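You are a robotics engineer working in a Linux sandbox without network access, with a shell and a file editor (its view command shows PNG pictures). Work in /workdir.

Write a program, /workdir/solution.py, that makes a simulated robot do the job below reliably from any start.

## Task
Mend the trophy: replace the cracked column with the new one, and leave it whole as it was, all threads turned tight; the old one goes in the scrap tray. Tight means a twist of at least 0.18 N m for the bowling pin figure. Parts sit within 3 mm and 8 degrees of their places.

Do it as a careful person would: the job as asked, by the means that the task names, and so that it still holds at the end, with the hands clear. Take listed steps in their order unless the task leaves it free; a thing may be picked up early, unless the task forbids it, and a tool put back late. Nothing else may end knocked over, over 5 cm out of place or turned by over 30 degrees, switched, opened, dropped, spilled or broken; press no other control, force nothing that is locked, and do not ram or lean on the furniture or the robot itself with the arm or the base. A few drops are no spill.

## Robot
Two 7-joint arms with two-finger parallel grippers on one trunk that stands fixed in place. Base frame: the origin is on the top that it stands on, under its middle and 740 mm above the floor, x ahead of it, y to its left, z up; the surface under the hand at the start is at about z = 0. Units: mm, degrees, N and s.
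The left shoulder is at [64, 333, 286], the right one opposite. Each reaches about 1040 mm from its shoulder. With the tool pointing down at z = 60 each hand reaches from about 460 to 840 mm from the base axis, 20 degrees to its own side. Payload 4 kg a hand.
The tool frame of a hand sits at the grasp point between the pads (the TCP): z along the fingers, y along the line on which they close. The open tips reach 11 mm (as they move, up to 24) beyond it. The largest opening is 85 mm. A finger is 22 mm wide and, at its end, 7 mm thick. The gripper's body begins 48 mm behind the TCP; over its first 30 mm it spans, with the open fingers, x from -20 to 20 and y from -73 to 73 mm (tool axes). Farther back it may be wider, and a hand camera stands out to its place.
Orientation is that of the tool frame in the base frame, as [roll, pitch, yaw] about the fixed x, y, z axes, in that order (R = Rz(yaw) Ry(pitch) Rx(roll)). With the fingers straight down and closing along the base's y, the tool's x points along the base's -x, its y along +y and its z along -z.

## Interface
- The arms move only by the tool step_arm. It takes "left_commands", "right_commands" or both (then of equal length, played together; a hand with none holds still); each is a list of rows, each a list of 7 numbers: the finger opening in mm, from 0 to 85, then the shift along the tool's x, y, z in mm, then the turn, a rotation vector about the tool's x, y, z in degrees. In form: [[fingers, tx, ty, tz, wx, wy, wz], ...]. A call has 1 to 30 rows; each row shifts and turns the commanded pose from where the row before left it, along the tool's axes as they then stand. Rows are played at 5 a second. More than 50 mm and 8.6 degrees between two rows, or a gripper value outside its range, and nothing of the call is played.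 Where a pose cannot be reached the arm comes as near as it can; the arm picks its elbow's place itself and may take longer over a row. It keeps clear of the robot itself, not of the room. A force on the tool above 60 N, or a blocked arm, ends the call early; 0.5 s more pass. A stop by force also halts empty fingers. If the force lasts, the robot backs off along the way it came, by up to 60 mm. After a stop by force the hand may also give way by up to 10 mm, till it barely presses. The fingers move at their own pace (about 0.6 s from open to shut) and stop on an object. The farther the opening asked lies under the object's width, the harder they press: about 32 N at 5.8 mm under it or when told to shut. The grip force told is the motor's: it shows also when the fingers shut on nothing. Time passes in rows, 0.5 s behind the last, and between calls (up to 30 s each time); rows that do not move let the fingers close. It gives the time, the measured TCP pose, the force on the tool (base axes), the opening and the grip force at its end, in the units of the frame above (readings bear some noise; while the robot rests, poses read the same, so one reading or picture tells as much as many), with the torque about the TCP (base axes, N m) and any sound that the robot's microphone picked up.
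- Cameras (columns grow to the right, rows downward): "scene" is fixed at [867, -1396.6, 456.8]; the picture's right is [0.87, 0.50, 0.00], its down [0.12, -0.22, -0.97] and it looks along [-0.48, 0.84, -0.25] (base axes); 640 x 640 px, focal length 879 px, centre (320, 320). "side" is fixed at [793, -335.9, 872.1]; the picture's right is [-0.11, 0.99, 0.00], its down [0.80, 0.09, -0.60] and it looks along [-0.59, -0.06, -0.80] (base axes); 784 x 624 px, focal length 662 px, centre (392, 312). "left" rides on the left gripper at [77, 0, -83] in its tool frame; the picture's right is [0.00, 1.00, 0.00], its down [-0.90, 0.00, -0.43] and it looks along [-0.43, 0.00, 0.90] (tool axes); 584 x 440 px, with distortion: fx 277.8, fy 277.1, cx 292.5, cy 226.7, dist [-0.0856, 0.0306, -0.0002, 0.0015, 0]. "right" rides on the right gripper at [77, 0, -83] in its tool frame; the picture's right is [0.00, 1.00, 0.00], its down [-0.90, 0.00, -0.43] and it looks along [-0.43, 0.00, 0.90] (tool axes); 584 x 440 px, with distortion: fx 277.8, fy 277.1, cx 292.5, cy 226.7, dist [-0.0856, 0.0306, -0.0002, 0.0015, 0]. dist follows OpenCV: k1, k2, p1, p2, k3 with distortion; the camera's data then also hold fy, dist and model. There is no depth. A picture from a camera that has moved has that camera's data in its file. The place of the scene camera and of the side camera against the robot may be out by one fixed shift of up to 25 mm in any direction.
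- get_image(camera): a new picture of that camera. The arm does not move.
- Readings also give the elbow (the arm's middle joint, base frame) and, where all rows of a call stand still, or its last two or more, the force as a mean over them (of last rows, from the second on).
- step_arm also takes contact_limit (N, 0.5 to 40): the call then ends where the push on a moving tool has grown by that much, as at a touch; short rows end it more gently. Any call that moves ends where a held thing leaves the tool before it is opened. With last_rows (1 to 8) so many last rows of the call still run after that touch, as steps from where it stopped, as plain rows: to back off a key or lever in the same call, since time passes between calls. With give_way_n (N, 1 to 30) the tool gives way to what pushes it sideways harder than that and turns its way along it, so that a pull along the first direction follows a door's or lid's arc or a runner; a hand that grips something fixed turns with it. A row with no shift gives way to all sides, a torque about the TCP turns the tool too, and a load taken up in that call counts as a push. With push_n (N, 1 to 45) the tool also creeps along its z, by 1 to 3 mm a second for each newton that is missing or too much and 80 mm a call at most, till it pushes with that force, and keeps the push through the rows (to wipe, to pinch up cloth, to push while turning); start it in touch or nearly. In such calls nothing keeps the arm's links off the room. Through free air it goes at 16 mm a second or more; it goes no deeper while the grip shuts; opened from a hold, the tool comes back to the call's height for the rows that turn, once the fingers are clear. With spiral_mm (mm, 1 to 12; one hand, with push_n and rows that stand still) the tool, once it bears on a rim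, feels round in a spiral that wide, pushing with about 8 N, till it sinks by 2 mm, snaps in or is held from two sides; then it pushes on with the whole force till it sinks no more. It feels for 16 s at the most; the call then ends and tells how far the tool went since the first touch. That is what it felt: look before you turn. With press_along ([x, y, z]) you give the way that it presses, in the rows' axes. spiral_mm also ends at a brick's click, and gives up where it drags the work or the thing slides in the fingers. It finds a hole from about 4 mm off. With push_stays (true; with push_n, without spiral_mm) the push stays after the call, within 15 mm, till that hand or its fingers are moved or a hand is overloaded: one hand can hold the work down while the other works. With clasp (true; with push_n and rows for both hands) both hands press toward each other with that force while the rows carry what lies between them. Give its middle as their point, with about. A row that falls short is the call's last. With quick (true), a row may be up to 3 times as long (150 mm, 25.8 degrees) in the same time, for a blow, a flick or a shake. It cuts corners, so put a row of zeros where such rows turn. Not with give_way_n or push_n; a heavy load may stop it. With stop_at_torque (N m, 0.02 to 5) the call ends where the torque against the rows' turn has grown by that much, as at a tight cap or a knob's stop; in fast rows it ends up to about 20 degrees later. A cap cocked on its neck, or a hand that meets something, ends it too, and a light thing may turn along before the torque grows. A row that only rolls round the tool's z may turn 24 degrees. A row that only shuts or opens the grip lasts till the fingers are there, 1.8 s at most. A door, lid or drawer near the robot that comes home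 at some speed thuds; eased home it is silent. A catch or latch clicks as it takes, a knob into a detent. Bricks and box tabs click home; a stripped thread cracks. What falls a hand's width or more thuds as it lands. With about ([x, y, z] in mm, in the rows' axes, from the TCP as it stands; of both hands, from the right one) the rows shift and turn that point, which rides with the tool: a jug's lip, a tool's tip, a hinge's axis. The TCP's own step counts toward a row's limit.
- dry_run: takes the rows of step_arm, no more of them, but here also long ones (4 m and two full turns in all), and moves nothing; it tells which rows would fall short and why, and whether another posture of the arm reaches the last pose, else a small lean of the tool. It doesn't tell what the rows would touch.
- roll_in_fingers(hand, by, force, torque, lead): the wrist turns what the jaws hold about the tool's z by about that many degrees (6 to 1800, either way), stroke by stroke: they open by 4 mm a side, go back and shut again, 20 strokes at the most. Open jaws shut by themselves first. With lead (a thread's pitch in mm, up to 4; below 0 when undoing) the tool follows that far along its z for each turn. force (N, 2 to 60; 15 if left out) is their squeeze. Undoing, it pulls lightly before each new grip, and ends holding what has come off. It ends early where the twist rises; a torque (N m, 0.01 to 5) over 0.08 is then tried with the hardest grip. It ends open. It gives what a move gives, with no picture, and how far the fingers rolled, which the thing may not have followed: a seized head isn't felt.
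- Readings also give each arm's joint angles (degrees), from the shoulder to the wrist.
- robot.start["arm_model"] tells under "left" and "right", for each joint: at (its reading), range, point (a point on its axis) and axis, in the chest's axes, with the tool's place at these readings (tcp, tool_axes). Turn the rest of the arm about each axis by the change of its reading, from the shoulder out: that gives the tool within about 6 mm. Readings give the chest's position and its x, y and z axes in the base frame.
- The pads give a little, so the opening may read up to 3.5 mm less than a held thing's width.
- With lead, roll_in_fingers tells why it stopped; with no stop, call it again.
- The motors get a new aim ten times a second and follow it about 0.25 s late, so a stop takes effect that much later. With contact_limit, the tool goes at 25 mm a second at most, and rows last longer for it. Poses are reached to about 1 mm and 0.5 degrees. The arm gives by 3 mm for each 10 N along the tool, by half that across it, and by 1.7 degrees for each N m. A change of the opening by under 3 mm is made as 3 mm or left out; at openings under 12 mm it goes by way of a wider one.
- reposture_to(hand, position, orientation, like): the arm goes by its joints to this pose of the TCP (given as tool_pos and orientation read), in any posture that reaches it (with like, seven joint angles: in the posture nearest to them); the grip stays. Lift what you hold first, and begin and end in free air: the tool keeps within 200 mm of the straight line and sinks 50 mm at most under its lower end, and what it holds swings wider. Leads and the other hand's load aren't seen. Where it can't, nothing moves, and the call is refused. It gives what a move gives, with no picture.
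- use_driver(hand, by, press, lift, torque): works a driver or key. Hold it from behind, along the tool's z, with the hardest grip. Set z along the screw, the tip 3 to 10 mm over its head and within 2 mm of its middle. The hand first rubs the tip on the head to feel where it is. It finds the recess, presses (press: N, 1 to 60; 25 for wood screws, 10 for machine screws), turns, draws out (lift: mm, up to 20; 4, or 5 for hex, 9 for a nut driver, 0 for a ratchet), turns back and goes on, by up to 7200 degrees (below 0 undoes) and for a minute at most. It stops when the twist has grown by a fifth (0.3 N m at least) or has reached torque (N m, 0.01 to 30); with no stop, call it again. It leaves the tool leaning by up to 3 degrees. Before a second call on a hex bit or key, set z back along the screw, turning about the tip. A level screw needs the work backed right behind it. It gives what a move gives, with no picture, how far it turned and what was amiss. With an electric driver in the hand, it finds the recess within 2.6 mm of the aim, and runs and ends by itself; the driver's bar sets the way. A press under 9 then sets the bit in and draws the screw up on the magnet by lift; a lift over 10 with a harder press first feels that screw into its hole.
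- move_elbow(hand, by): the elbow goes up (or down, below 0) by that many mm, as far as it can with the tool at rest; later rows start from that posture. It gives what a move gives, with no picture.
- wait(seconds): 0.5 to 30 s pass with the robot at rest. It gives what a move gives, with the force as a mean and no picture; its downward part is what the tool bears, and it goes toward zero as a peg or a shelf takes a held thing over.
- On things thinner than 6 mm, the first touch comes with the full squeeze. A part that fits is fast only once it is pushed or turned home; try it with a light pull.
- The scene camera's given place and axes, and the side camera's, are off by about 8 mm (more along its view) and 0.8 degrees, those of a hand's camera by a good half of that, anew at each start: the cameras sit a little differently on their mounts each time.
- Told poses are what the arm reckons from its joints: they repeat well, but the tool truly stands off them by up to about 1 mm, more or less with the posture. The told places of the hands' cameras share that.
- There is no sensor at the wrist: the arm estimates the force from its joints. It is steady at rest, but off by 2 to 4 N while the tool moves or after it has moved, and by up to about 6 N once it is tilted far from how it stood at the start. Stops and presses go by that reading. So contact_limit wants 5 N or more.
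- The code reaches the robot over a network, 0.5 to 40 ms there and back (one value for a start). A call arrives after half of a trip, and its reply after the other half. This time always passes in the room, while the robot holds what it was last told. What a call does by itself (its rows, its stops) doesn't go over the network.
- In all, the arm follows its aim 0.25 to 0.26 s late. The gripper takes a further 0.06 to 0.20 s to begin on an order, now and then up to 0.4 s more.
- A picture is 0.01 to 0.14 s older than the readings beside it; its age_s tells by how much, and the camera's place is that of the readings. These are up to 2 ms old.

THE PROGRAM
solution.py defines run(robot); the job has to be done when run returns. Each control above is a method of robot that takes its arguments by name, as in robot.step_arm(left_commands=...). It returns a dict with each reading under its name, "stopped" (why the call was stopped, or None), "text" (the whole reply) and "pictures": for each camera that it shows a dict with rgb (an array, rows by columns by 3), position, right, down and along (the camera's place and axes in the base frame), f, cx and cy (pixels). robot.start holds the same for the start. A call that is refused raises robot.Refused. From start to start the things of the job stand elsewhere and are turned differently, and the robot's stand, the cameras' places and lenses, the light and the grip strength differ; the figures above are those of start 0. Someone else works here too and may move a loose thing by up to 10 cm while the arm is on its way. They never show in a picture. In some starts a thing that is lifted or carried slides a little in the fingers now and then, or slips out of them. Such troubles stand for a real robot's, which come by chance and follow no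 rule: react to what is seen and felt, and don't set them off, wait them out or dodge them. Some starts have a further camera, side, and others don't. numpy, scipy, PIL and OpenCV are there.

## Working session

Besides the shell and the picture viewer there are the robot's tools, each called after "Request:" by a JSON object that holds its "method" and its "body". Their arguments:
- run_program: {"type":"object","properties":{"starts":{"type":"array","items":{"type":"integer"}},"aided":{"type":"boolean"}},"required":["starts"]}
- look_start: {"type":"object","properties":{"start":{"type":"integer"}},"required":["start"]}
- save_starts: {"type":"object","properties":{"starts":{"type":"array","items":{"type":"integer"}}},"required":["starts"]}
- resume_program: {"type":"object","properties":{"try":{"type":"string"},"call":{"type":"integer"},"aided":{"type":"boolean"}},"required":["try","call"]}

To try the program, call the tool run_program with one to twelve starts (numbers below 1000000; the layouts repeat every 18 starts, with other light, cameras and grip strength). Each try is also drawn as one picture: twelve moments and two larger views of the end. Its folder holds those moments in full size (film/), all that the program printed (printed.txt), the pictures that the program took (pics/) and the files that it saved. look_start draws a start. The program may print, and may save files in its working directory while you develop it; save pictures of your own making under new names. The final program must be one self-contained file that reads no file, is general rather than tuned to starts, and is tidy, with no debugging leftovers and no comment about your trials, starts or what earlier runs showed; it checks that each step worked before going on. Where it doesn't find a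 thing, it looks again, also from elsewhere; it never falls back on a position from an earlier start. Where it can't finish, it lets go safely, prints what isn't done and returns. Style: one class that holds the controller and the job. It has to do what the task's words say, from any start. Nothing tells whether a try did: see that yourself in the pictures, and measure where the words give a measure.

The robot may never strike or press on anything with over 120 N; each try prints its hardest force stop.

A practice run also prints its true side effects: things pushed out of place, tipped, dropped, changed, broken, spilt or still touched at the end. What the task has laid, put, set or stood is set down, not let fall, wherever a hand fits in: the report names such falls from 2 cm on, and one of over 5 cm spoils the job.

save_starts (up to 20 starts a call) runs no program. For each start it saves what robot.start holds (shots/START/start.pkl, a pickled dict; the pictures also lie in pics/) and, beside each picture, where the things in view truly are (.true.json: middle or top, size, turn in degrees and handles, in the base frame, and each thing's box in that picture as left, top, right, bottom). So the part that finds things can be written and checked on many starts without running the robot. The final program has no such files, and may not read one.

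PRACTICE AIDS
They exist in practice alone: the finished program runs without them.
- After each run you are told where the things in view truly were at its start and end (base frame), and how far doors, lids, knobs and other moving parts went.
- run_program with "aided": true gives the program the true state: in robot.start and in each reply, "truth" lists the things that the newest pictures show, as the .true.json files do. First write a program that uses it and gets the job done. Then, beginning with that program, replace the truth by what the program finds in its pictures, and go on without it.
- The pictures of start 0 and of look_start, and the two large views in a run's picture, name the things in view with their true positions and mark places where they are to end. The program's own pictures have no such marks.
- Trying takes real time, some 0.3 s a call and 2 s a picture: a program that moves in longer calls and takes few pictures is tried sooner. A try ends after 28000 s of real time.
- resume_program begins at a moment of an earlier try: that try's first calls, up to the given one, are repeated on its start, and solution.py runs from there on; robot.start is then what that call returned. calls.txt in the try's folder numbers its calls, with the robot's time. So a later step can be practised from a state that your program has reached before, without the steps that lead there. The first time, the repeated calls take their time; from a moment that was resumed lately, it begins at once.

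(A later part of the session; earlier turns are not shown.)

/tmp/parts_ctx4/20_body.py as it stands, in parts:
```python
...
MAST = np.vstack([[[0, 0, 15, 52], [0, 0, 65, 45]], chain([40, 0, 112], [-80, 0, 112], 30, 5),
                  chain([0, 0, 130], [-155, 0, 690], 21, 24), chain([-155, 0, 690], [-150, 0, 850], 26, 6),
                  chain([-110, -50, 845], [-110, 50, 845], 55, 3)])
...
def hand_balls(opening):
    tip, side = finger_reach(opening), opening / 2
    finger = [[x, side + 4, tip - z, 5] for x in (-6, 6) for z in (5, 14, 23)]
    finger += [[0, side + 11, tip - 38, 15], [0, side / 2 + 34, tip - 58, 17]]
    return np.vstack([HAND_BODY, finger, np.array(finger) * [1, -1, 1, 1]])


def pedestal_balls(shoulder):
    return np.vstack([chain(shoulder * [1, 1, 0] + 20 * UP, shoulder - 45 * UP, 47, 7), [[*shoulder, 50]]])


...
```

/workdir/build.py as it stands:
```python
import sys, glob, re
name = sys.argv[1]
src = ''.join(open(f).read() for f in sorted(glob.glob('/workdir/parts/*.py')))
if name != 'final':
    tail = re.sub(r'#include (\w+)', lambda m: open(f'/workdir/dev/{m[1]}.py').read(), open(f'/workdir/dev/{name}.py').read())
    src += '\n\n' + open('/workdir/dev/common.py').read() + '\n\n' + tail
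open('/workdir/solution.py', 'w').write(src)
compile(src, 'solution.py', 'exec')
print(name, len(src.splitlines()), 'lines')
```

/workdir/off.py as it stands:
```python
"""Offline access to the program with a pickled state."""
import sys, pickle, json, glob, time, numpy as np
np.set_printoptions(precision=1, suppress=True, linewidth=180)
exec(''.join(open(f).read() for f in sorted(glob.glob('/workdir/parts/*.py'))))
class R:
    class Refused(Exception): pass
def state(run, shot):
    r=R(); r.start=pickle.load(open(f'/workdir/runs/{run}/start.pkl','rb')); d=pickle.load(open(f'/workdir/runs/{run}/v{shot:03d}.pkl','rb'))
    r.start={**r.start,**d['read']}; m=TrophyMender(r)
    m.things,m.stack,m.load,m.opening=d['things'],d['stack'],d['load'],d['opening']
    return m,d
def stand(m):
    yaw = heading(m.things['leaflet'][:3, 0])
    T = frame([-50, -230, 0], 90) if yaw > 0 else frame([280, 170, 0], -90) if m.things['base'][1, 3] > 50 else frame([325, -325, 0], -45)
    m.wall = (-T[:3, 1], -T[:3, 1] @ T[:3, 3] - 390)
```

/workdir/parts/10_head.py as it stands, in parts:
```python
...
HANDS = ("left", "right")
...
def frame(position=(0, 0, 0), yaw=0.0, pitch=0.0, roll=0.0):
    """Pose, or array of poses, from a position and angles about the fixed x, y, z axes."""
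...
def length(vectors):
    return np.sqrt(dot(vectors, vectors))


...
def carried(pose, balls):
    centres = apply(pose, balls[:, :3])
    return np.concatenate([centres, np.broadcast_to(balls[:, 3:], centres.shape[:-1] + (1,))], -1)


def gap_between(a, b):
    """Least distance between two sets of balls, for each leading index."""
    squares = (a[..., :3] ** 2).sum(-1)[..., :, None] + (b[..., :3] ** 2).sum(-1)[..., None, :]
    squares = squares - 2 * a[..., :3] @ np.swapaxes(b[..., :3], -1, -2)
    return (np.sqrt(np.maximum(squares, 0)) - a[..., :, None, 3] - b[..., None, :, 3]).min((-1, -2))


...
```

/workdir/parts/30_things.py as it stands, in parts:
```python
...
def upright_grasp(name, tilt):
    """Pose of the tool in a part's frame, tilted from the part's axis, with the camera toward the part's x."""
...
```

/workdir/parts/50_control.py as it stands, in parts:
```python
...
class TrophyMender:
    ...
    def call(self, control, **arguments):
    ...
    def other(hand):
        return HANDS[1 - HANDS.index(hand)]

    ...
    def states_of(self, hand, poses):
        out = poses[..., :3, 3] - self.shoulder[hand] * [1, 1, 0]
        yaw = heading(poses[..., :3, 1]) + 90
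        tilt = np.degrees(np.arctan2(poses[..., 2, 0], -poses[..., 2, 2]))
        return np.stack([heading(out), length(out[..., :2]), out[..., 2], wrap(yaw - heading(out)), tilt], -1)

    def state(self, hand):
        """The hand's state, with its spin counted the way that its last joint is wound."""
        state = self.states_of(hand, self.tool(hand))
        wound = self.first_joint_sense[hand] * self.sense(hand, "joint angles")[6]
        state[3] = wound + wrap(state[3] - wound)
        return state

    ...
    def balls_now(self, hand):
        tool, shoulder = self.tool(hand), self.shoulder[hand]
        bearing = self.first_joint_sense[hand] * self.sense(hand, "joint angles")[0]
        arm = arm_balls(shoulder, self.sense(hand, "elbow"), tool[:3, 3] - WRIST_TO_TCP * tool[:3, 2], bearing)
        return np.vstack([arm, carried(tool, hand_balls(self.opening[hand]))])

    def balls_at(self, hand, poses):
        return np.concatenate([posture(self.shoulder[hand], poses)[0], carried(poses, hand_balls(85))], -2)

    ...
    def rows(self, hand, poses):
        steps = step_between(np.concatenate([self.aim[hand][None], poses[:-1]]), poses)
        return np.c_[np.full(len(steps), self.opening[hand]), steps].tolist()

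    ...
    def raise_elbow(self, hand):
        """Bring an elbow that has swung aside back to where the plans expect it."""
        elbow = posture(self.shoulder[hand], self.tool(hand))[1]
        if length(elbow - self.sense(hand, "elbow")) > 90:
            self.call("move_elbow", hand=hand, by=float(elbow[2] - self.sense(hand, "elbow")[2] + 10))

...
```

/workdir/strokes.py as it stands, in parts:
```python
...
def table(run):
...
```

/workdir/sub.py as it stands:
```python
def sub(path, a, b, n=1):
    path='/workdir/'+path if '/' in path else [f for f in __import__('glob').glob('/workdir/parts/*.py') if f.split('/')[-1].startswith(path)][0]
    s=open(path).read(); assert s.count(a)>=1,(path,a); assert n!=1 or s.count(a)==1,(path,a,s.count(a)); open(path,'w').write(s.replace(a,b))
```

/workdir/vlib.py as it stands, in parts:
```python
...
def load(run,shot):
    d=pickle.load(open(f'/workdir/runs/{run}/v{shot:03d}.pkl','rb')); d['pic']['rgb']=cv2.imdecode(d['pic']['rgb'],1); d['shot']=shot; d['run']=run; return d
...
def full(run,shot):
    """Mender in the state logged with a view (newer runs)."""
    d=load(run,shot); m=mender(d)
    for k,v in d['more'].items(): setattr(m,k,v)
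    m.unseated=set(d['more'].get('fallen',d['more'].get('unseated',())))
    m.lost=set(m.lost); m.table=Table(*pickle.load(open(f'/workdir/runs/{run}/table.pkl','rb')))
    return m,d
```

```bash
cd /workdir && python3 - <<'E'
from strokes import *
for run in sorted(glob.glob('runs/022*')):
    T=table(run)
    print(run[-2:], 'n',len(T),' | '.join(f"{s['turn']:.0f} lag{s['lag']:.0f} b{s['base']:.0f} M{s['Mz']:.2f}" for s in T[:3]),' ... ',' | '.join(f"{s['turn']:.0f} lag{s['lag']:.0f} b{s['base']:.0f} M{s['Mz']:.2f}" for s in T[-7:]))
E
grep -c "stopped" runs/022*/log.txt | head -0; grep -h "stop_at_torque" runs/022*/log.txt | grep stopped | cut -c1-260
```

```text
71 n 34 24 lag-0 b0 M-0.06 | 250 lag0 b0 M-0.01 | 250 lag1 b0 M-0.03  ...  -12 lag-5 b0 M0.22 | -12 lag-10 b0 M0.22 | -12 lag-12 b0 M0.19 | -13 lag-13 b0 M0.24 | -12 lag-11 b0 M0.22 | -12 lag-12 b0 M0.28 | -12 lag-12 b0 M0.23
72 n 25 24 lag1 b0 M-0.05 | 249 lag-1 b0 M-0.03 | 249 lag-1 b0 M-0.05  ...  -230 lag-0 b0 M0.02 | -229 lag0 b0 M-0.02 | -13 lag-1 b0 M0.01 | -13 lag0 b0 M0.06 | -13 lag0 b0 M0.04 | -12 lag-0 b-1 M0.28 | -12 lag-8 b0 M0.27
73 n 28 23 lag13 b0 M-0.40 | 23 lag21 b0 M-0.28 | 23 lag21 b1 M-0.13  ...  -236 lag1 b0 M0.05 | -236 lag1 b0 M0.01 | -12 lag0 b0 M0.08 | -13 lag0 b0 M0.05 | -13 lag0 b0 M0.16 | -12 lag-2 b-1 M0.28 | -12 lag-11 b-1 M0.30
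74 n 31 24 lag1 b0 M-0.01 | 250 lag-0 b0 M-0.03 | 54 lag0 b0 M-0.01  ...  -13 lag0 b0 M0.02 | -128 lag-0 b0 M0.09 | -13 lag0 b0 M0.04 | -13 lag1 b0 M0.17 | -12 lag-0 b0 M0.10 | -13 lag-1 b0 M0.32 | -13 lag-11 b0 M0.31
75 n 29 24 lag0 b0 M-0.04 | 250 lag0 b0 M-0.01 | 250 lag0 b0 M0.02  ...  -13 lag0 b0 M-0.08 | -13 lag1 b1 M0.07 | -12 lag-0 b0 M0.26 | -12 lag-9 b0 M0.27 | -12 lag-12 b0 M0.20 | -13 lag-13 b0 M0.22 | -12 lag-11 b-1 M0.34
76 n 30 24 lag1 b0 M0.01 | 160 lag-0 b0 M-0.02 | 160 lag-0 b0 M-0.09  ...  -247 lag-0 b0 M-0.19 | -246 lag1 b0 M0.00 | -13 lag0 b0 M0.17 | -13 lag2 b0 M0.08 | -12 lag1 b0 M0.20 | -12 lag-0 b-1 M0.27 | -12 lag-5 b0 M0.47
77 n 25 24 lag-0 b0 M-0.07 | 250 lag1 b0 M-0.04 | 250 lag-0 b0 M-0.04  ...  -232 lag0 b0 M0.01 | -232 lag-1 b-1 M0.00 | -12 lag1 b0 M0.05 | -13 lag-1 b0 M0.04 | -12 lag1 b0 M0.17 | -12 lag0 b0 M0.35 | -12 lag-9 b0 M0.25
78 n 24 24 lag0 b0 M-0.07 | 250 lag-0 b0 M-0.02 | 250 lag-1 b1 M0.01  ...  -236 lag-0 b0 M0.02 | -236 lag0 b0 M0.03 | -13 lag0 b0 M0.05 | -13 lag0 b0 M0.04 | -12 lag0 b0 M0.18 | -12 lag-0 b0 M0.33 | -12 lag-1 b0 M0.50
79 n 24 24 lag2 b0 M-0.10 | 250 lag0 b1 M0.00 | 250 lag0 b3 M0.03  ...  -236 lag1 b-2 M0.04 | -236 lag-0 b0 M-0.02 | -13 lag0 b0 M0.06 | -13 lag0 b0 M0.06 | -13 lag-1 b0 M0.20 | -12 lag-0 b0 M0.28 | -12 lag-0 b-2 M0.49
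80 n 24 24 lag2 b0 M-0.07 | 250 lag-0 b0 M-0.11 | 250 lag1 b0 M-0.02  ...  -245 lag0 b0 M0.02 | -245 lag1 b0 M0.06 | -245 lag-0 b0 M0.05 | -13 lag0 b0 M0.04 | -13 lag0 b0 M0.17 | -13 lag0 b0 M0.20 | -12 lag-0 b0 M0.38
81 n 25 24 lag-0 b0 M-0.13 | 250 lag-0 b0 M-0.03 | 249 lag-1 b0 M-0.03  ...  -235 lag-0 b-1 M0.07 | -13 lag0 b0 M0.04 | -13 lag0 b0 M0.10 | -13 lag0 b0 M0.15 | -13 lag-1 b0 M0.18 | -12 lag-8 b0 M0.35 | -12 lag-11 b0 M0.30
82 n 25 24 lag1 b0 M-0.10 | 250 lag0 b0 M-0.02 | 250 lag-1 b0 M-0.05  ...  -233 lag0 b0 M-0.05 | -232 lag0 b0 M-0.10 | -13 lag0 b0 M0.18 | -13 lag-0 b0 M0.05 | -13 lag0 b0 M0.15 | -12 lag-0 b0 M0.30 | -12 lag-1 b0 M0.38
  #76 step_a l n22 stop_at_torque=0.35 t146/367 [150.4 141.6 213.3] st [30.2 -0.3] F [1.8 1.4 0.3] Mz -0.07 gap 26.0 28.9 elb 36 {'stopped': 'stopped in row 16 (left hand): the torque grew by the amount asked; the commanded pose is now the measured one', 'stop
  #332 step_a l n21 stop_at_torque=0.35 t573/977 [150.9 141.  216.2] st [98.9  0.2] F [ 0.5 -0.6  0. ] Mz 0.18 gap 26.0 28.8 elb 44 {'stopped': 'stopped in row 4 (left hand): the torque grew by the amount asked; the commanded pose is now the measured one', 'st
  #355 step_a l n21 stop_at_torque=0.35 t619/1062 [151.5 140.6 215. ] st [-32.4   0.1] F [-1.2 -2.   1.5] Mz 0.22 gap 26.0 28.3 elb 22 {'stopped': 'stopped in row 16 (left hand): the torque grew by the amount asked; the commanded pose is now the measured one',
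  #63 step_a r n22 stop_at_torque=0.35 t119/287 [ 198.6 -239.5  211.7] st [-121.2   -0.1] F [0.6 0.5 1.3] Mz 0.22 gap 25.9 29.0 elb 61 {'stopped': 'stopped in row 3 (right hand): the torque grew by the amount asked; the commanded pose is now the measured one',
  #63 step_a r n22 stop_at_torque=0.35 t119/288 [ 268.9 -377.9  212.3] st [-70.7  -0.2] F [-0.8 -0.5 -1.6] Mz 0.11 gap 26.1 33.0 elb 44 {'stopped': 'stopped in row 6 (right hand): the torque grew by the amount asked; the commanded pose is now the measured one'
  #74 step_a r n22 stop_at_torque=0.35 t138/335 [ 268.8 -378.3  212. ] st [88.1  0. ] F [-0.6  1.5 -0.3] Mz 0.17 gap 26.1 32.8 elb 9 {'stopped': 'stopped in row 20 (right hand): the torque grew by the amount asked; the commanded pose is now the measured one', 
  #301 step_a r n21 stop_at_torque=0.35 t536/878 [ 268.9 -378.5  217.2] st [15.6 -0.2] F [-2.1 -0.3 -0.5] Mz 0.04 gap 26.1 32.9 elb 27 {'stopped': 'stopped in row 12 (right hand): the torque grew by the amount asked; the commanded pose is now the measured one'
  #353 step_a r n20 stop_at_torque=0.35 t648/1075 [ 270.6 -380.3  212. ] st [45.6 -0.1] F [-0.7  0.  -1.8] Mz 0.05 gap 26.1 32.5 elb 5 {'stopped': 'stopped in row 9 (right hand): the torque grew by the amount asked; the commanded pose is now the measured one',
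  #348 step_a r n21 stop_at_torque=0.35 t676/1113 [ 164.4 -230.1  212. ] st [40.3 -0.2] F [-0.7  2.  -0.4] Mz 0.07 gap 25.9 30.4 elb 17 {'stopped': 'stopped in row 9 (right hand): the torque grew by the amount asked; the commanded pose is now the measured one'
  #323 step_a r n21 stop_at_torque=0.35 t573/907 [ 198.1 -331.8  218.4] st [-10.8   0.1] F [ 2.5 -0.1 -2.2] Mz 0.0 gap 26.0 43.9 elb 21 {'stopped': 'stopped in row 13 (right hand): the torque grew by the amount asked; the commanded pose is now the measured one
  #278 step_a l n21 stop_at_torque=0.35 t485/836 [186.5 168.6 217.4] st [-26.3   0.1] F [ 0.4 -0.2  0.4] Mz -0.01 gap 25.9 36.0 elb 19 {'stopped': 'stopped in row 15 (left hand): the torque grew by the amount asked; the commanded pose is now the measured one',
```

```bash
cd /workdir && cat > tight.py <<'E'
"""true angle of the figure against the base during screwing, against measured twist"""
import sys,glob,pickle,re,numpy as np
wrap=lambda a:(a+180)%360-180
def series(run):
    V=[]
    for f in sorted(glob.glob(run+'/v*.pkl')):
        d=pickle.load(open(f,'rb')); t={x['name']:x for x in d['truth'] or []}
        if 'trophy base' in t and 'bowling pin figure' in t: V.append((d['call'],t['bowling pin figure']['yaw']-t['trophy base']['yaw'],t['bowling pin figure']['centre'][2],d['more']['turns_out'],d['where']))
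    return V
from strokes import table
for run in sorted(sum((glob.glob(f'runs/{p}*') for p in sys.argv[1:]),[])):
    T=[s for s in table(run) if s['turn']<0]; V=series(run)
    if not T: continue
    v0=[v for v in V if v[0]<T[0]['call']]
    y0=v0[-1][1]; cum=0; out=[]
    for s in T:
        cum+=s['turn']; v=[v for v in V if v[0]>s['call']][0]
        cum=cum+wrap(v[1]-y0-cum) if abs(s['turn'])>20 else prev+wrap(v[1]-y0-prev)
        prev=cum; out.append((round(-cum-2160),round(s['Mz'],2)))
    g=np.median([float(m[1]) for m in re.finditer(r'gap 2[56]\.\d (\S+)',open(run+'/log.txt').read())])
    print(run[-2:],'grip',g,'z',v[2],' '.join(f'{a}:{m}' for a,m in out if a>-45))
E
python3 tight.py 022 018; python3 - <<'E'
from strokes import *
for run in ['runs/022_start73']:
    T=table(run)
    print(' | '.join(f"{s['call']} {s['turn']:.0f} lag{s['lag']:.0f} b{s['base']:.0f} M{s['Mz']:.2f} F{s['Fz']:.0f} z{s['z0']:.1f}{s['dz']:+.1f} off{s['off'].round(1)}" for s in T[:10]))
E
sed -n 52,100p runs/022_start73/log.txt | cut -c1-190
```

```text
43 grip 43.9 z 207.0 -34:0.02 -21:0.06 -8:0.11 5:0.2 17:0.37
44 grip 44.7 z 207.0 -37:0.09 -24:0.04 -11:-0.01 1:0.17 14:0.35 24:0.47
45 grip 38.8 z 207.0 -37:-0.03 -24:-0.01 -11:0.08 4:0.18 17:0.34 23:0.41
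46 grip 40.8 z 207.0 -36:-0.12 -23:-0.04 -11:0.23 2:0.22 15:0.31 25:0.65
47 grip 30.8 z 207.0 -34:-0.02 -21:0.06 -8:0.1 4:0.19 14:0.28 13:0.31
48 grip 37.8 z 207.0 -37:0.08 -24:0.06 -11:0.08 1:0.19 14:0.26 22:0.49
71 grip 28.8 z 207.0 -35:0.02 -22:0.05 -8:0.1 5:0.21 12:0.22 14:0.22 14:0.19 14:0.24 15:0.22 15:0.28 15:0.23
72 grip 24.85 z 207.0 -38:-0.02 -26:0.01 -13:0.06 0:0.04 11:0.28 15:0.27
73 grip 29.8 z 207.0 -34:0.01 -21:0.08 -8:0.05 5:0.16 14:0.28 14:0.3
74 grip 32.8 z 207.0 -39:0.09 -26:0.04 -12:0.17 0:0.1 12:0.32 14:0.31
75 grip 30.7 z 207.0 -40:0.03 -28:0.06 -15:-0.08 0:0.07 12:0.26 15:0.27 15:0.2 15:0.22 15:0.34
76 grip 43.8 z 207.0 -35:0.0 -22:0.17 -7:0.08 6:0.2 17:0.27 24:0.47
77 grip 30.7 z 207.0 -40:0.0 -27:0.05 -15:0.04 -2:0.17 11:0.35 14:0.25
78 grip 43.8 z 207.0 -37:0.03 -24:0.05 -11:0.04 2:0.18 14:0.33 25:0.5
79 grip 42.8 z 207.0 -37:-0.02 -24:0.06 -11:0.06 1:0.2 13:0.28 23:0.49
80 grip 35.8 z 207.0 -35:0.05 -22:0.04 -9:0.17 4:0.2 16:0.38
81 grip 26.8 z 207.0 -42:0.07 -29:0.04 -16:0.1 -3:0.15 9:0.18 13:0.35 14:0.3
82 grip 42.8 z 207.0 -37:-0.1 -24:0.18 -11:0.05 2:0.15 14:0.3 25:0.38
45 23 lag13 b0 M-0.40 F3 z212.3-0.6 off[-0.1  1.2] | 51 23 lag21 b0 M-0.28 F2 z211.7-0.4 off[-0.2  0.2] | 57 23 lag21 b1 M-0.13 F4 z211.6+0.0 off[-0.2 -0.1] | 69 23 lag2 b0 M-0.18 F6 z212.8-0.1 off[-0.1 -0.6] | 75 24 lag-0 b0 M-0.11 F6 z212.1+0.1 off[ 0.  -0.3] | 81 250 lag0 b0 M-0.03 F6 z212.0+0.5 off[-0.3 -0.3] | 87 250 lag-0 b0 M-0.04 F9 z212.4+0.8 off[-0.1 -0.5] | 93 250 lag-0 b0 M-0.03 F6 z212.7+0.4 off[ 0.2 -0.3] | 99 250 lag-0 b0 M-0.01 F5 z213.1+0.7 off[-0.1 -0.3] | 105 250 lag0 b0 M0.00 F6 z213.4+0.6 off[-0.1  0.5]
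  #48 get_im r n0  v014
   SEE base 0.90 err [-0.5  0.3  0. ] yaw 0.3 tilt 0.0/0
   tier err [-0.5  1.3 -0. ] yaw 0.3 tilt 0.0/0
  #49 step_a r n1  t98/252 [ 199.1 -240.8  211.7] st [-124.7    0. ] F [0.2 0.1 1.1] Mz -0.1 gap 45.1 0.1 elb 61 
  #50 step_a r n1  t99/255 [ 198.8 -240.8  211.7] st [-124.8    0. ] F [0.2 0.  1.4] Mz -0.13 gap 25.9 30.4 elb 60 
  #51 step_a r n8  t101/259 [ 198.8 -240.9  211.3] st [-101.5    0.1] F [-0.7 -2.1  2.5] Mz -0.24 gap 25.9 29.9 elb 50 
  #52 step_a r n1  t102/260 [ 198.7 -241.   210.5] st [-100.7    0.1] F [ 0.1 -1.3  0.6] Mz 0.04 gap 45.1 0.0 elb 48 
  #53 step_a r n3  t103/261 [ 198.8 -241.1  210.1] st [-125.     0.1] F [-0.6  0.2  2.1] Mz 0.1 gap 45.1 0.0 elb 61 
  #54 get_im r n0  v015
   SEE base 0.89 err [-0.3  0.3  0. ] yaw 0.5 tilt 0.0/0
   tier err [-0.3  1.3 -0. ] yaw 0.6 tilt 0.0/0
  #55 step_a r n1  t106/267 [ 198.6 -241.3  212.6] st [-124.5    0.1] F [-0.4  0.5  1. ] Mz -0.12 gap 45.1 0.1 elb 62 
  #56 step_a r n1  t109/270 [ 198.8 -241.1  211.6] st [-124.5    0.1] F [1.1 1.2 0.9] Mz -0.11 gap 25.5 30.1 elb 62 
  #57 step_a r n8  t112/276 [ 199.2 -240.9  211.6] st [-101.1   -0. ] F [-1.7 -2.2  4.3] Mz -0.12 gap 25.9 29.7 elb 49 
  #58 step_a r n1  t113/277 [ 198.4 -240.1  210.3] st [-101.   -0.] F [-0.9 -1.3  0.4] Mz 0.01 gap 45.1 0.0 elb 49 
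  #59 step_a r n3  t114/278 [ 198.7 -241.1  211. ] st [-124.8    0. ] F [-0.5 -0.8  0. ] Mz 0.01 gap 45.1 0.0 elb 62 
  #60 get_im r n0  v016
   SEE base 0.89 err [-0.1 -0.1  0. ] yaw 0.1 tilt 0.0/0
   tier err [-0.1  0.9 -0. ] yaw 0.2 tilt 0.0/0
  #61 step_a r n1  t117/283 [ 198.4 -240.   212. ] st [-125.    0.] F [-0.8 -1.6 -0.5] Mz -0.05 gap 45.1 0.1 elb 62 
  #62 step_a r n1  t118/285 [ 198.7 -240.   212.1] st [-124.9   -0.1] F [-0.2 -1.7 -0.7] Mz -0.05 gap 25.9 29.5 elb 62 
  #63 step_a r n22 stop_at_torque=0.35 t119/287 [ 198.6 -239.5  211.7] st [-121.2   -0.1] F [0.6 0.5 1.3] Mz 0.22 gap 25.9 29.0 elb 61 {'stopped': 'stopped in row 3 (right hand): the torque 
  #64 step_a r n1  t120/288 [ 198.6 -239.6  211.7] st [-121.7   -0.1] F [ 1.  -0.6  1. ] Mz 0.01 gap 45.1 0.0 elb 61 
  #65 step_a r n1  t121/289 [ 198.6 -239.6  211.6] st [-125.    -0.1] F [ 0.7 -0.7  0.7] Mz -0.02 gap 45.1 0.1 elb 63 
  #66 get_im r n0  v017
   SEE base 0.91 err [-0.2 -0.   0. ] yaw 0.1 tilt 0.0/0
   tier err [-0.2  1.  -0. ] yaw 0.2 tilt 0.0/0
  #67 step_a r n1  t125/295 [ 199.2 -240.6  212.8] st [-125.    -0.1] F [0.4 0.3 0.8] Mz -0.1 gap 45.1 0.0 elb 63 
  #68 step_a r n1  t126/297 [ 198.9 -240.6  212.8] st [-125.    -0.1] F [-0.5  0.6  0.9] Mz -0.13 gap 25.9 30.2 elb 63 
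  #69 step_a r n8  t128/301 [ 199.  -240.3  212.7] st [-101.7   -0.2] F [-2.7  0.   5.3] Mz -0.26 gap 25.9 30.4 elb 49 
  #70 step_a r n1  t130/303 [ 198.9 -240.4  212.7] st [-101.8   -0.2] F [-0.6  1.1 -0.5] Mz -0.08 gap 45.1 0.1 elb 50 
  #71 step_a r n2  t130/304 [ 199.  -240.4  210.8] st [-124.4   -0.2] F [ 0.7 -0.6  0.7] Mz 0.15 gap 45.1 0.0 elb 62 
  #72 get_im r n0  v018
   SEE base 0.93 err [-0.2 -0.1  0. ] yaw 0.3 tilt 0.0/0
   tier err [-0.2  0.9 -0. ] yaw 0.4 tilt 0.0/0
  #73 step_a r n1  t132/307 [ 199.2 -240.3  212.3] st [-125.     0.1] F [ 1.  -0.8  0. ] Mz -0.09 gap 45.1 0.1 elb 63 
  #74 step_a r n1  t133/309 [ 199.  -240.3  212.1] st [-125.     0.1] F [-0.2 -0.1  0.6] Mz -0.09 gap 25.9 30.6 elb 63 
  #75 step_a r n8  t135/314 [ 198.9 -240.3  212.2] st [-101.1    0.1] F [-1.5 -0.4  6.2] Mz -0.27 gap 25.9 30.2 elb 51 
  #76 step_a r n1  t137/316 [ 198.9 -240.3  212.1] st [-101.2    0.1] F [0.4 0.2 0.4] Mz -0.16 gap 45.1 0.1 elb 51 
  #77 step_a r n2  t138/317 [ 198.8 -240.3  210.4] st [-124.7    0.1] F [ 0.2 -1.1  1.6] Mz 0.09 gap 45.1 0.0 elb 63 
  #78 get_im r n0  v019
   SEE base 0.92 err [-0.2 -0.3  0. ] yaw 0.2 tilt 0.0/0
   tier err [-1.2  0.7 -0. ] yaw 0.3 tilt 0.0/0
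  #79 step_a r n1  t141/323 [ 198.5 -240.3  211.9] st [-124.7    0.1] F [ 0.2 -1.1  1.1] Mz 0.04 gap 45.1 0.0 elb 64 
  #80 step_a r n1  t142/327 [ 198.7 -240.3  212. ] st [-125.2    0.1] F [ 1.3 -1.3  1. ] Mz 0.06 gap 25.9 29.8 elb 64 
  #81 step_a r n22 stop_at_torque=0.35 t149/350 [ 198.8 -240.4  212.5] st [125.1   0. ] F [-1.2 -3.2  5.4] Mz -0.16 gap 25.9 29.8 elb 31 
  #82 step_a r n1  t151/354 [ 198.8 -240.4  212.4] st [125.1   0. ] F [-0.5 -2.2 -0.5] Mz -0.13 gap 45.1 0.0 elb 31 
  #83 step_a r n21  t156/357 [ 198.8 -240.4  210.8] st [-125.3    0.1] F [-0.8 -1.6 -0.1] Mz 0.01 gap 45.1 0.1 elb 84 
  #84 get_im r n0  v020
```

```bash
cd /workdir && python3 - <<'E'
from strokes import *
n=0
for run in sorted(glob.glob('runs/01[6-9]*')+glob.glob('runs/02*')):
    try: T=table(run)
    except Exception as e: print(run,'err'); continue
    if not T: continue
    n+=1
    odd=[s for s in T if s['turn']>0 and abs(s['lag'])>5]
    if odd: print(run[5:],' | '.join(f"#{s['call']} {s['turn']:.0f} lag{s['lag']:.0f} b{s['base']:.0f} M{s['Mz']:.2f} F{s['Fz']:.0f}" for s in T[:6]), [s['call'] for s in odd])
print(n)
from tight import series
for run in ('runs/020_start66','runs/022_start73','runs/022_start72'):
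    print([(v[0],round(v[1],1),v[2]) for v in series(run)[:16]])
E
```

```text
016_start30 #40 24 lag-0 b0 M-0.06 F7 | #45 250 lag1 b0 M-0.03 F5 | #51 250 lag0 b0 M-0.02 F9 | #57 250 lag-0 b0 M-0.04 F7 | #63 250 lag0 b0 M-0.04 F6 | #69 250 lag0 b0 M-0.02 F6 [93]
016_start31 #40 24 lag-1 b1 M-0.10 F2 | #46 250 lag1 b0 M-0.06 F10 | #52 250 lag0 b0 M0.04 F6 | #58 250 lag-1 b0 M-0.08 F7 | #64 250 lag1 b0 M-0.05 F6 | #70 250 lag-0 b0 M-0.08 F6 [94]
016_start32 #38 24 lag-0 b0 M-0.05 F6 | #43 251 lag1 b0 M0.00 F6 | #49 250 lag0 b0 M-0.03 F6 | #55 250 lag0 b1 M-0.03 F5 | #61 250 lag1 b0 M-0.03 F6 | #67 250 lag-0 b0 M-0.03 F6 [91]
016_start33 #37 24 lag0 b0 M-0.06 F6 | #42 250 lag-0 b0 M-0.03 F6 | #48 250 lag-0 b0 M-0.02 F6 | #54 250 lag1 b0 M0.00 F5 | #60 250 lag0 b0 M-0.03 F6 | #66 250 lag0 b0 M-0.03 F6 [90]
016_start34 #40 24 lag-0 b0 M-0.01 F5 | #46 249 lag-1 b1 M-0.03 F6 | #52 250 lag-0 b0 M-0.02 F5 | #58 250 lag-0 b0 M-0.03 F5 | #64 250 lag-0 b0 M-0.03 F5 | #70 250 lag-0 b0 M-0.02 F6 [94]
016_start35 #38 24 lag-0 b0 M-0.06 F6 | #44 250 lag-0 b0 M-0.02 F8 | #50 250 lag0 b0 M0.03 F10 | #56 250 lag1 b0 M-0.03 F6 | #62 250 lag-0 b0 M-0.03 F11 | #68 250 lag-0 b0 M-0.04 F11 [92]
016_start36 #40 24 lag0 b0 M-0.05 F6 | #45 250 lag1 b0 M-0.01 F7 | #51 250 lag0 b0 M-0.02 F5 | #57 250 lag-0 b0 M-0.03 F6 | #63 250 lag0 b0 M-0.03 F6 | #69 250 lag0 b0 M0.01 F7 [93]
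016_start37 #40 24 lag0 b0 M-0.07 F6 | #45 250 lag-0 b0 M-0.03 F6 | #51 250 lag-0 b0 M-0.03 F6 | #57 249 lag0 b0 M-0.05 F6 | #63 250 lag-0 b0 M0.01 F6 | #69 250 lag-0 b0 M-0.04 F6 [93]
016_start38 #37 23 lag12 b0 M-0.36 F3 | #43 250 lag23 b0 M-0.02 F6 | #49 250 lag-0 b0 M-0.04 F6 | #55 250 lag-0 b0 M-0.02 F5 | #61 249 lag0 b0 M-0.03 F7 | #67 249 lag-1 b0 M-0.01 F5 [37, 43, 91]
016_start39 #43 24 lag-0 b0 M-0.08 F6 | #49 250 lag-0 b0 M0.00 F6 | #55 250 lag-0 b0 M-0.02 F7 | #61 250 lag-0 b0 M-0.06 F8 | #67 249 lag-1 b0 M-0.03 F7 | #73 249 lag0 b0 M-0.04 F6 [97]
016_start41 #39 24 lag-0 b0 M0.02 F4 | #45 250 lag1 b0 M-0.04 F7 | #51 250 lag0 b0 M-0.03 F7 | #57 250 lag0 b0 M-0.03 F6 | #63 250 lag-0 b0 M-0.03 F6 | #69 250 lag-0 b0 M-0.03 F6 [93]
016_start42 #43 24 lag-0 b0 M-0.09 F3 | #48 250 lag0 b0 M-0.01 F4 | #54 250 lag-0 b0 M-0.04 F5 | #60 250 lag-0 b0 M-0.07 F5 | #66 250 lag0 b0 M-0.02 F6 | #72 250 lag-0 b0 M-0.02 F6 [96]
018_start43 #55 24 lag1 b0 M-0.05 F6 | #60 250 lag0 b0 M-0.03 F6 | #66 250 lag-0 b0 M-0.03 F7 | #72 249 lag-1 b0 M-0.01 F5 | #78 250 lag-0 b0 M-0.03 F6 | #84 250 lag-1 b0 M0.03 F6 [108]
018_start44 #50 24 lag1 b0 M-0.06 F3 | #55 250 lag-0 b0 M0.00 F6 | #61 250 lag0 b0 M0.02 F9 | #67 250 lag0 b0 M0.05 F7 | #73 250 lag0 b0 M-0.04 F7 | #79 250 lag-0 b0 M-0.02 F7 [103]
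018_start45 #54 24 lag-0 b0 M-0.06 F7 | #59 250 lag-0 b0 M-0.02 F6 | #65 250 lag-0 b0 M0.03 F6 | #71 250 lag0 b0 M-0.01 F5 | #77 250 lag-1 b0 M-0.04 F6 | #83 250 lag1 b0 M-0.02 F6 [107]
018_start46 #60 24 lag1 b0 M-0.11 F3 | #66 250 lag0 b2 M-0.08 F4 | #72 250 lag-0 b0 M0.02 F4 | #78 250 lag-0 b-1 M-0.06 F4 | #84 250 lag0 b1 M-0.03 F4 | #90 250 lag1 b0 M0.02 F6 [114]
018_start47 #56 24 lag0 b0 M-0.07 F4 | #62 250 lag0 b0 M-0.02 F4 | #68 250 lag-1 b0 M-0.05 F2 | #74 250 lag-0 b0 M-0.01 F3 | #80 250 lag0 b0 M-0.06 F3 | #86 250 lag-0 b0 M-0.03 F4 [110]
018_start48 #54 24 lag1 b0 M-0.05 F6 | #59 250 lag-0 b0 M-0.05 F5 | #65 250 lag-1 b0 M-0.11 F2 | #71 250 lag-0 b0 M-0.01 F6 | #77 249 lag0 b0 M-0.03 F6 | #83 250 lag-0 b0 M-0.03 F6 [107]
019_start49 #50 24 lag-0 b0 M-0.04 F4 | #56 250 lag-0 b0 M-0.03 F9 | #62 251 lag1 b1 M0.02 F8 | #68 250 lag0 b0 M-0.03 F5 | #74 250 lag1 b0 M-0.01 F7 | #80 250 lag0 b0 M-0.01 F6 [104]
019_start50 #52 24 lag0 b0 M-0.06 F5 | #57 250 lag-0 b0 M-0.05 F5 | #63 250 lag-0 b0 M-0.06 F5 | #69 250 lag1 b0 M-0.02 F5 | #75 250 lag-0 b0 M-0.03 F5 | #81 250 lag-0 b0 M-0.05 F5 [105]
019_start51 #54 24 lag-0 b0 M-0.04 F6 | #59 250 lag0 b0 M-0.03 F5 | #65 250 lag0 b0 M-0.03 F6 | #71 250 lag0 b0 M-0.04 F6 | #77 250 lag-0 b0 M-0.03 F6 | #83 250 lag1 b0 M-0.02 F6 [107]
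019_start52 #51 24 lag-1 b0 M-0.05 F6 | #57 250 lag-0 b1 M-0.01 F7 | #63 250 lag-0 b0 M-0.01 F6 | #69 250 lag-0 b0 M0.02 F7 | #75 250 lag0 b0 M-0.04 F6 | #81 250 lag-0 b0 M0.02 F7 [105]
019_start53 #54 24 lag1 b0 M-0.05 F3 | #59 250 lag0 b0 M-0.03 F7 | #65 250 lag1 b0 M-0.03 F10 | #71 250 lag0 b0 M-0.03 F8 | #77 250 lag0 b0 M-0.03 F6 | #83 250 lag0 b0 M0.00 F10 [107]
019_start54 #54 24 lag0 b0 M-0.05 F7 | #60 250 lag1 b0 M-0.03 F6 | #66 250 lag-0 b0 M0.01 F9 | #72 249 lag-1 b0 M-0.02 F9 | #78 250 lag-0 b0 M-0.04 F6 | #84 250 lag0 b0 M-0.03 F6 [108]
019_start55 #52 24 lag-0 b0 M-0.09 F6 | #57 250 lag0 b0 M0.00 F6 | #63 250 lag0 b0 M-0.02 F6 | #69 250 lag-0 b0 M-0.05 F6 | #75 250 lag1 b0 M-0.02 F6 | #81 250 lag-0 b0 M-0.04 F5 [105, 153]
019_start56 #52 24 lag3 b0 M-0.08 F6 | #57 250 lag-0 b0 M-0.01 F5 | #63 250 lag0 b0 M-0.01 F5 | #69 250 lag0 b0 M0.00 F5 | #75 250 lag-0 b0 M-0.01 F5 | #81 250 lag1 b0 M-0.03 F5 [105]
019_start57 #53 24 lag-0 b0 M0.06 F7 | #59 250 lag-0 b0 M-0.10 F6 | #65 250 lag0 b0 M0.01 F6 | #71 249 lag0 b0 M0.01 F6 | #77 250 lag-0 b0 M-0.03 F6 | #83 249 lag-1 b0 M-0.03 F6 [107]
019_start58 #55 24 lag-0 b0 M-0.08 F6 | #60 250 lag1 b0 M-0.12 F6 | #66 250 lag-0 b0 M-0.06 F9 | #72 249 lag-1 b0 M-0.03 F8 | #78 249 lag0 b0 M0.00 F7 | #84 250 lag-0 b0 M-0.03 F6 [108]
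020_start59 #53 24 lag-0 b0 M-0.01 F6 | #59 250 lag0 b0 M-0.10 F6 | #65 250 lag-0 b0 M0.00 F9 | #71 250 lag1 b0 M-0.05 F6 | #77 250 lag0 b2 M-0.05 F8 | #83 250 lag-0 b0 M0.00 F6 [107]
020_start60 #57 24 lag1 b1 M0.02 F-1 | #63 250 lag1 b0 M-0.01 F4 | #69 250 lag0 b0 M-0.02 F4 | #75 250 lag0 b1 M-0.02 F3 | #81 250 lag1 b0 M0.00 F5 | #87 250 lag0 b0 M-0.03 F4 [111]
020_start61 #52 24 lag2 b0 M-0.03 F4 | #57 250 lag-0 b0 M-0.03 F7 | #63 250 lag-1 b0 M-0.02 F6 | #69 250 lag-0 b0 M-0.04 F6 | #75 250 lag-0 b0 M-0.04 F6 | #81 250 lag0 b0 M-0.06 F6 [105]
020_start62 #51 24 lag-0 b0 M-0.07 F6 | #56 250 lag1 b0 M0.01 F8 | #62 250 lag-0 b0 M0.01 F6 | #68 250 lag1 b1 M-0.02 F8 | #74 250 lag0 b0 M-0.06 F7 | #80 250 lag0 b0 M-0.03 F7 [104]
020_start63 #55 24 lag-0 b0 M-0.05 F4 | #60 250 lag-0 b0 M0.00 F6 | #66 250 lag-0 b0 M-0.07 F6 | #72 250 lag-0 b1 M-0.09 F6 | #78 250 lag0 b0 M-0.05 F6 | #84 250 lag1 b0 M-0.05 F6 [108]
020_start64 #57 24 lag1 b0 M-0.05 F3 | #62 250 lag-0 b1 M0.01 F4 | #68 250 lag-0 b2 M-0.03 F4 | #74 250 lag1 b1 M-0.22 F2 | #80 250 lag-0 b0 M-0.02 F3 | #86 250 lag1 b0 M-0.03 F5 [110]
020_start65 #57 24 lag2 b0 M-0.08 F2 | #63 250 lag0 b0 M-0.05 F5 | #69 250 lag-0 b0 M-0.01 F5 | #75 250 lag-0 b0 M-0.05 F5 | #81 250 lag1 b0 M-0.04 F4 | #87 250 lag0 b0 M-0.03 F5 [111]
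020_start66 #53 24 lag13 b0 M-0.33 F3 | #58 250 lag-148 b33 M-0.18 F-2 | #73 24 lag6 b1 M-0.17 F2 | #79 250 lag-0 b0 M-0.03 F7 | #85 250 lag-0 b0 M0.00 F8 | #91 249 lag-1 b0 M-0.05 F6 [53, 58, 73, 129]
020_start67 #50 24 lag-0 b0 M-0.07 F6 | #56 250 lag-0 b0 M-0.03 F8 | #62 250 lag0 b1 M-0.02 F7 | #68 250 lag0 b1 M-0.06 F8 | #74 250 lag0 b0 M-0.03 F7 | #80 250 lag1 b0 M-0.04 F6 [104]
020_start68 #51 24 lag0 b0 M-0.07 F3 | #57 250 lag1 b0 M-0.04 F5 | #63 250 lag-0 b0 M-0.02 F8 | #69 250 lag0 b0 M-0.02 F6 | #75 250 lag0 b0 M-0.05 F5 | #81 250 lag0 b0 M-0.05 F6 [105]
020_start69 #52 24 lag-0 b0 M-0.05 F6 | #58 250 lag-0 b0 M-0.02 F6 | #64 250 lag1 b0 M-0.03 F6 | #70 250 lag-0 b0 M0.00 F8 | #76 250 lag1 b0 M-0.03 F5 | #82 250 lag-0 b0 M-0.01 F5 [106]
020_start70 #51 24 lag1 b1 M-0.05 F6 | #56 250 lag-0 b0 M-0.04 F6 | #62 250 lag0 b0 M-0.04 F6 | #68 250 lag0 b0 M-0.03 F6 | #74 250 lag0 b0 M-0.04 F6 | #80 250 lag1 b0 M-0.09 F6 [104]
022_start71 #52 24 lag-0 b0 M-0.06 F6 | #58 250 lag0 b0 M-0.01 F8 | #64 250 lag1 b0 M-0.03 F7 | #70 250 lag0 b0 M-0.04 F8 | #76 155 lag0 b0 M0.00 F1 | #82 24 lag0 b0 M-0.11 F3 [118]
022_start72 #44 24 lag1 b0 M-0.05 F6 | #49 249 lag-1 b0 M-0.03 F6 | #55 249 lag-1 b0 M-0.05 F6 | #61 249 lag0 b0 M-0.05 F6 | #67 250 lag-0 b0 M0.00 F6 | #73 250 lag-0 b0 M-0.05 F6 [97]
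022_start73 #45 23 lag13 b0 M-0.40 F3 | #51 23 lag21 b0 M-0.28 F2 | #57 23 lag21 b1 M-0.13 F4 | #69 23 lag2 b0 M-0.18 F6 | #75 24 lag-0 b0 M-0.11 F6 | #81 250 lag0 b0 M-0.03 F6 [45, 51, 57, 129]
022_start74 #51 24 lag1 b0 M-0.01 F4 | #57 250 lag-0 b0 M-0.03 F5 | #63 54 lag0 b0 M-0.01 F0 | #69 24 lag0 b0 M0.00 F4 | #74 213 lag1 b0 M0.04 F1 | #80 24 lag-0 b0 M-0.04 F6 [121]
022_start75 #45 24 lag0 b0 M-0.04 F3 | #50 250 lag0 b0 M-0.01 F7 | #56 250 lag0 b0 M0.02 F7 | #62 250 lag-0 b0 M-0.02 F6 | #68 250 lag1 b0 M-0.04 F9 | #74 250 lag0 b0 M-0.05 F6 [98]
022_start76 #45 24 lag1 b0 M0.01 F3 | #51 160 lag-0 b0 M-0.02 F6 | #57 160 lag-0 b0 M-0.09 F6 | #63 160 lag0 b0 M0.01 F6 | #69 160 lag-1 b0 M-0.02 F6 | #75 160 lag0 b0 M-0.04 F6 [129]
022_start77 #47 24 lag-0 b0 M-0.07 F4 | #53 250 lag1 b0 M-0.04 F8 | #59 250 lag-0 b0 M-0.04 F6 | #65 250 lag0 b0 M0.00 F6 | #71 250 lag0 b0 M-0.02 F6 | #77 250 lag1 b0 M-0.05 F6 [101]
022_start78 #57 24 lag0 b0 M-0.07 F3 | #63 250 lag-0 b0 M-0.02 F4 | #69 250 lag-1 b1 M0.01 F5 | #75 250 lag0 b0 M-0.02 F4 | #81 250 lag0 b-1 M-0.01 F4 | #87 250 lag-0 b1 M-0.04 F4 [111]
022_start79 #45 24 lag2 b0 M-0.10 F7 | #51 250 lag0 b1 M0.00 F7 | #57 250 lag0 b3 M0.03 F5 | #63 250 lag0 b0 M-0.02 F6 | #69 250 lag0 b0 M-0.02 F7 | #75 250 lag1 b0 M0.02 F6 [99]
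022_start80 #51 24 lag2 b0 M-0.07 F6 | #56 250 lag-0 b0 M-0.11 F6 | #62 250 lag1 b0 M-0.02 F8 | #68 250 lag-0 b0 M0.00 F7 | #74 249 lag-1 b0 M-0.04 F7 | #80 250 lag0 b0 M-0.03 F7 [104]
022_start81 #46 24 lag-0 b0 M-0.13 F4 | #52 250 lag-0 b0 M-0.03 F6 | #58 249 lag-1 b0 M-0.03 F4 | #64 249 lag0 b0 M-0.04 F5 | #70 249 lag-1 b1 M-0.04 F5 | #76 249 lag-1 b0 M-0.03 F5 [100]
022_start82 #57 24 lag1 b0 M-0.10 F3 | #63 250 lag0 b0 M-0.02 F4 | #69 250 lag-1 b0 M-0.05 F3 | #75 250 lag-0 b-1 M-0.03 F3 | #81 250 lag0 b0 M-0.03 F6 | #87 250 lag0 b0 M-0.01 F4 [111]
52
[(7, 0.0, 207.0), (10, 0.0, 207.0), (13, 0.0, 207.0), (16, 0.0, 207.0), (19, 0.0, 207.0), (22, 0.0, 207.0), (26, 0.0, 207.0), (29, 0.0, 207.0), (32, 0.0, 207.0), (35, 0.0, 207.0), (38, 0.0, 207.0), (41, 0.0, 207.0), (47, 0.0, 207.0), (49, 0.0, 207.0), (51, 0.0, 207.0), (56, 11.0, 207.0)]
[(8, 0.0, 207.0), (11, 0.0, 207.0), (14, 0.0, 207.0), (17, 0.0, 207.0), (20, 0.0, 207.0), (23, 0.0, 207.0), (26, 0.0, 207.0), (29, 0.0, 207.0), (32, 0.0, 207.0), (35, 0.0, 207.0), (39, 0.0, 207.0), (41, 0.0, 207.0), (43, 0.0, 207.0), (48, 10.0, 207.0), (54, 12.0, 207.0), (60, 13.0, 207.0)]
[(7, 0.0, 207.0), (10, 0.0, 207.0), (13, 0.0, 207.0), (16, 0.0, 207.0), (19, 0.0, 207.0), (22, 0.0, 207.0), (25, 0.0, 207.0), (28, 0.0, 207.0), (31, 0.0, 207.0), (34, 0.0, 207.0), (38, 0.0, 207.0), (40, 0.0, 207.0), (42, 0.0, 207.0), (47, 23.0, 207.0), (52, -87.0, 208.0), (58, 163.0, 208.0)]
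```

```bash
cd /workdir; grep -n "PLAN\| r n\|move_e\|repos" runs/022_start73/log.txt | sed -n '/PLAN figure aside/,/PLAN tier aside/p' | cut -c1-170; cat > t22.py <<'E'
from vlib import *
m,d=full('022_start73',37)
print({k:np.round(v,1) for k,v in d['read'].items() if 'joint' in k or 'elbow' in k or 'tool_pos' in k})
print(m.state('right'), m.state('left'))
m.load={'left':('riser',np.linalg.inv(upright_grasp('riser',0)))}
E
python3 t22.py; grep -h "fall short" runs/0{18,19,20,22}*/log.txt | grep -o "(row [0-9]*: [^;]*" | sed 's/row [0-9]*//' | sort | uniq -c; grep -c "fall short" runs/0{18,19,20,22}*/log.txt | grep -v ":0"
```

```text
164:PLAN figure aside right 0 spot [160.  40.   0.]
165:  #133 step_a r n14  t287/604 [159.8  39.9 138.8] st [-14.8  -0.4] F [-0.3 -0.5  0.5] Mz 0.02 gap 25.9 29.9 elb 9 
166:  #134 get_im r n0  v028
168:  #135 step_a r n1  t288/606 [160.8  40.1 140.7] st [-14.7  -0.4] F [-0.7 -0.7  0.1] Mz -0.07 gap 25.9 29.5 elb 9 
169:  #136 step_a r n4 contact_limit=8 t292/610 [160.3  39.4  54.1] st [-14.7  -0.4] F [ 0.6 -0.7  0.2] Mz 0.1 gap 25.9 30.4 elb 10 
170:  #137 step_a r n14 contact_limit=6 t294/612 [160.2  39.2  49.8] st [-14.7  -0.4] F [-0.3 -1.6  1.5] Mz 0.11 gap 25.9 29.6 elb 10 {'stopped': "stopped in row 8 (right
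171:  #138 step_a r n1  t295/613 [160.2  39.2  49.8] st [-14.7  -0.4] F [-0.1 -1.2  1. ] Mz 0.12 gap 45.1 0.1 elb 10 
172:  #139 step_a r n4  t296/613 [160.3  39.4 140.3] st [-14.7  -0.3] F [-0.1 -1.5 -0.8] Mz -0.21 gap 45.1 0.2 elb 12 
173:  #140 get_im r n0  v029
175:PLAN riser aside left 0 spot [   0. -160.    0.]
176:  #142 step_a r n30  t305/622 [-336.9  -86.5  375.9] st [ 8.1 -1.5] F [ 0.7 -0.8 -1.3] Mz 0.11 gap 45.1 0.0 elb 87 
177:  #143 step_a r n2  t306/622 [-390.9  -68.9  398.4] st [ 0.3 -0.1] F [ 1.4 -1.6  0.9] Mz 0.01 gap 45.1 0.0 elb 76 
183:  #152 move_e l n0 by=55.16734833318992 t318/632 [ 198.8 -241.1  330.7] st [-110.1   -0. ] F [1.1 1.  0. ] Mz 0.01 gap 85.1 0.1 elb 45 
218:PLAN riser aside left 0 spot [ 100. -120.    0.]
229:PLAN tier aside left 0 spot [ 340. -300.    0.]
{'left_tool_pos': array([ 199.6, -241.8,  158.5]), 'left_joint angles': array([79.6, 44.8,  7. , 66.9, -5.3, 68.6,  0.2]), 'left_elbow': array([119.1,  38.9, 584. ]), 'right_tool_pos': array([-390.5,  -68.9,  398.4]), 'right_joint angles': array([133.5,  34.6, -39.7,  47.9,  21.9, 103.2, -13. ]), 'right_elbow': array([ -97.1, -153.9,  634. ]), "left joints allow a turn about the tool's z of": array([  50., -200.])}
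[149.9 520.6 398.4  -0.2   0. ] [-76.3 588.7 158.5   3.4  -0.1]
      7 (: the arm would meet the other arm
runs/018_start43/log.txt:1
runs/022_start73/log.txt:6
```

```bash
cd /workdir && python3 - <<'E'
from sub import sub
sub('50', '''        self.fixtures = np.vstack([MAST]''', '''        self.berth = dict.fromkeys(HANDS, 0.0)      # added room round an arm that has proved to be in the way
        self.fixtures = np.vstack([MAST]''')
sub('50', '''        return np.vstack([arm, carried(tool, hand_balls(self.opening[hand]))])''',
 '''        return np.vstack([arm + [0, 0, 0, self.berth[hand]], carried(tool, hand_balls(self.opening[hand]))])''')
sub('50', '''            if "fall short" in self.call("dry_run", **{f"{hand}_commands": self.rows(hand, coarse)})["text"]:
                self.raise_elbow(hand)
                continue
''', '''            verdict = self.call("dry_run", **{f"{hand}_commands": self.rows(hand, coarse)})["text"]
            if "fall short" in verdict:
                self.berth[self.other(hand)] += 4 * ("other arm" in verdict)
                self.raise_elbow(hand)
                continue
            self.berth[hand] = 0.0
''')
E
cat > t22.py <<'E'
from vlib import *
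m,d=full('022_start73',37)
del m.things['riser']; m.stack.remove('riser')
P=np.array([frame([0,-160,z],yaw,0,180) for z in (90,) for yaw in range(0,360,45)])
print(m.states_of('left',P)[:,3])
print(gap_between(m.balls_at('left',P),m.balls_now('right')))
print(gap_between(m.balls_at('left',P),pedestal_balls(m.shoulder['right'])))
a=m.balls_at('left',P[:1])[0]; b=m.balls_now('right')
D=length(a[:,None,:3]-b[None,:,:3])-a[:,None,3]-b[None,:,3]; i,j=np.unravel_index(D.argmin(),D.shape); print(i,j,a[i],b[j])
E
python3 t22.py; grep -B3 -A3 "fall short" runs/018_start43/log.txt | cut -c1-260
```

```text
[  97.  142. -173. -128.  -83.  -38.    7.   52.]
[12.4 12.4 12.4 12.4 12.4 12.4 12.4 12.4]
[65.6 68.7 65.6 68.1 65.6 68.  40.8 46.1]
17 5 [   0.  -160.   399.5   43. ] [ -18.5 -241.9  459.9   48. ]
   SEE base 1.40 err [-1.   0.7  0. ] yaw -0.3 tilt 0.0/0
   MOUNT right [ 5.   2.4 -5.6 -0.1  0.3  0. ] err [-0.7  0.8  0. ] yaw -0.4 tilt 0.0/0
  #201 step_a r n1  t388/690 [177.5 209.5 199.8] st [110.1  -0.1] F [-1.1 -1.5 -0.8] Mz 0.02 gap 60.5 0.1 elb 63 
  #202 dry_ru r n22  right hand would fall short: row 5, 6, 7, 8, 9, 10, 18, 19, 20, 21, 22 (row 5: the arm would meet the other arm; short by 9.0 mm and 3.0 degrees; another posture of the arm reaches the last pose)
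  #204 step_a r n23  t393/695 [ 36.1  99.6 127.3] st [-48.4 -30.1] F [-1.7  0.7 -1.6] Mz 0.04 gap 60.5 0.0 elb 10 
  #205 get_im r n0  v046
   SEE new column 1.04 err [-1.5 -0.5 -0.5] yaw 0.0 tilt 0.0/0
```

```bash
cd /workdir && python3 - <<'E'
from sub import sub
sub('50', '''        self.berth = dict.fromkeys(HANDS, 0.0)      # added room round an arm that has proved to be in the way
''', '')
sub('50', '''arm + [0, 0, 0, self.berth[hand]], carried''', '''arm, carried''')
sub('50', '''            verdict = self.call("dry_run", **{f"{hand}_commands": self.rows(hand, coarse)})["text"]
            if "fall short" in verdict:
                self.berth[self.other(hand)] += 4 * ("other arm" in verdict)
                self.raise_elbow(hand)
                continue
            self.berth[hand] = 0.0
''', '''            if "fall short" in self.call("dry_run", **{f"{hand}_commands": self.rows(hand, coarse)})["text"]:
                self.raise_elbow(hand)
                continue
''')
sub('80', '''        except RuntimeError as trouble:
            print(f"Giving up: {trouble}.")''', '''        except (RuntimeError, ValueError, IndexError) as trouble:
            print(f"Giving up: {trouble}.")''')
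E
python3 build.py final && cp solution.py /tmp/final_023.py && cp -r parts /tmp/parts_bak023
```

```text
final 1457 lines
```

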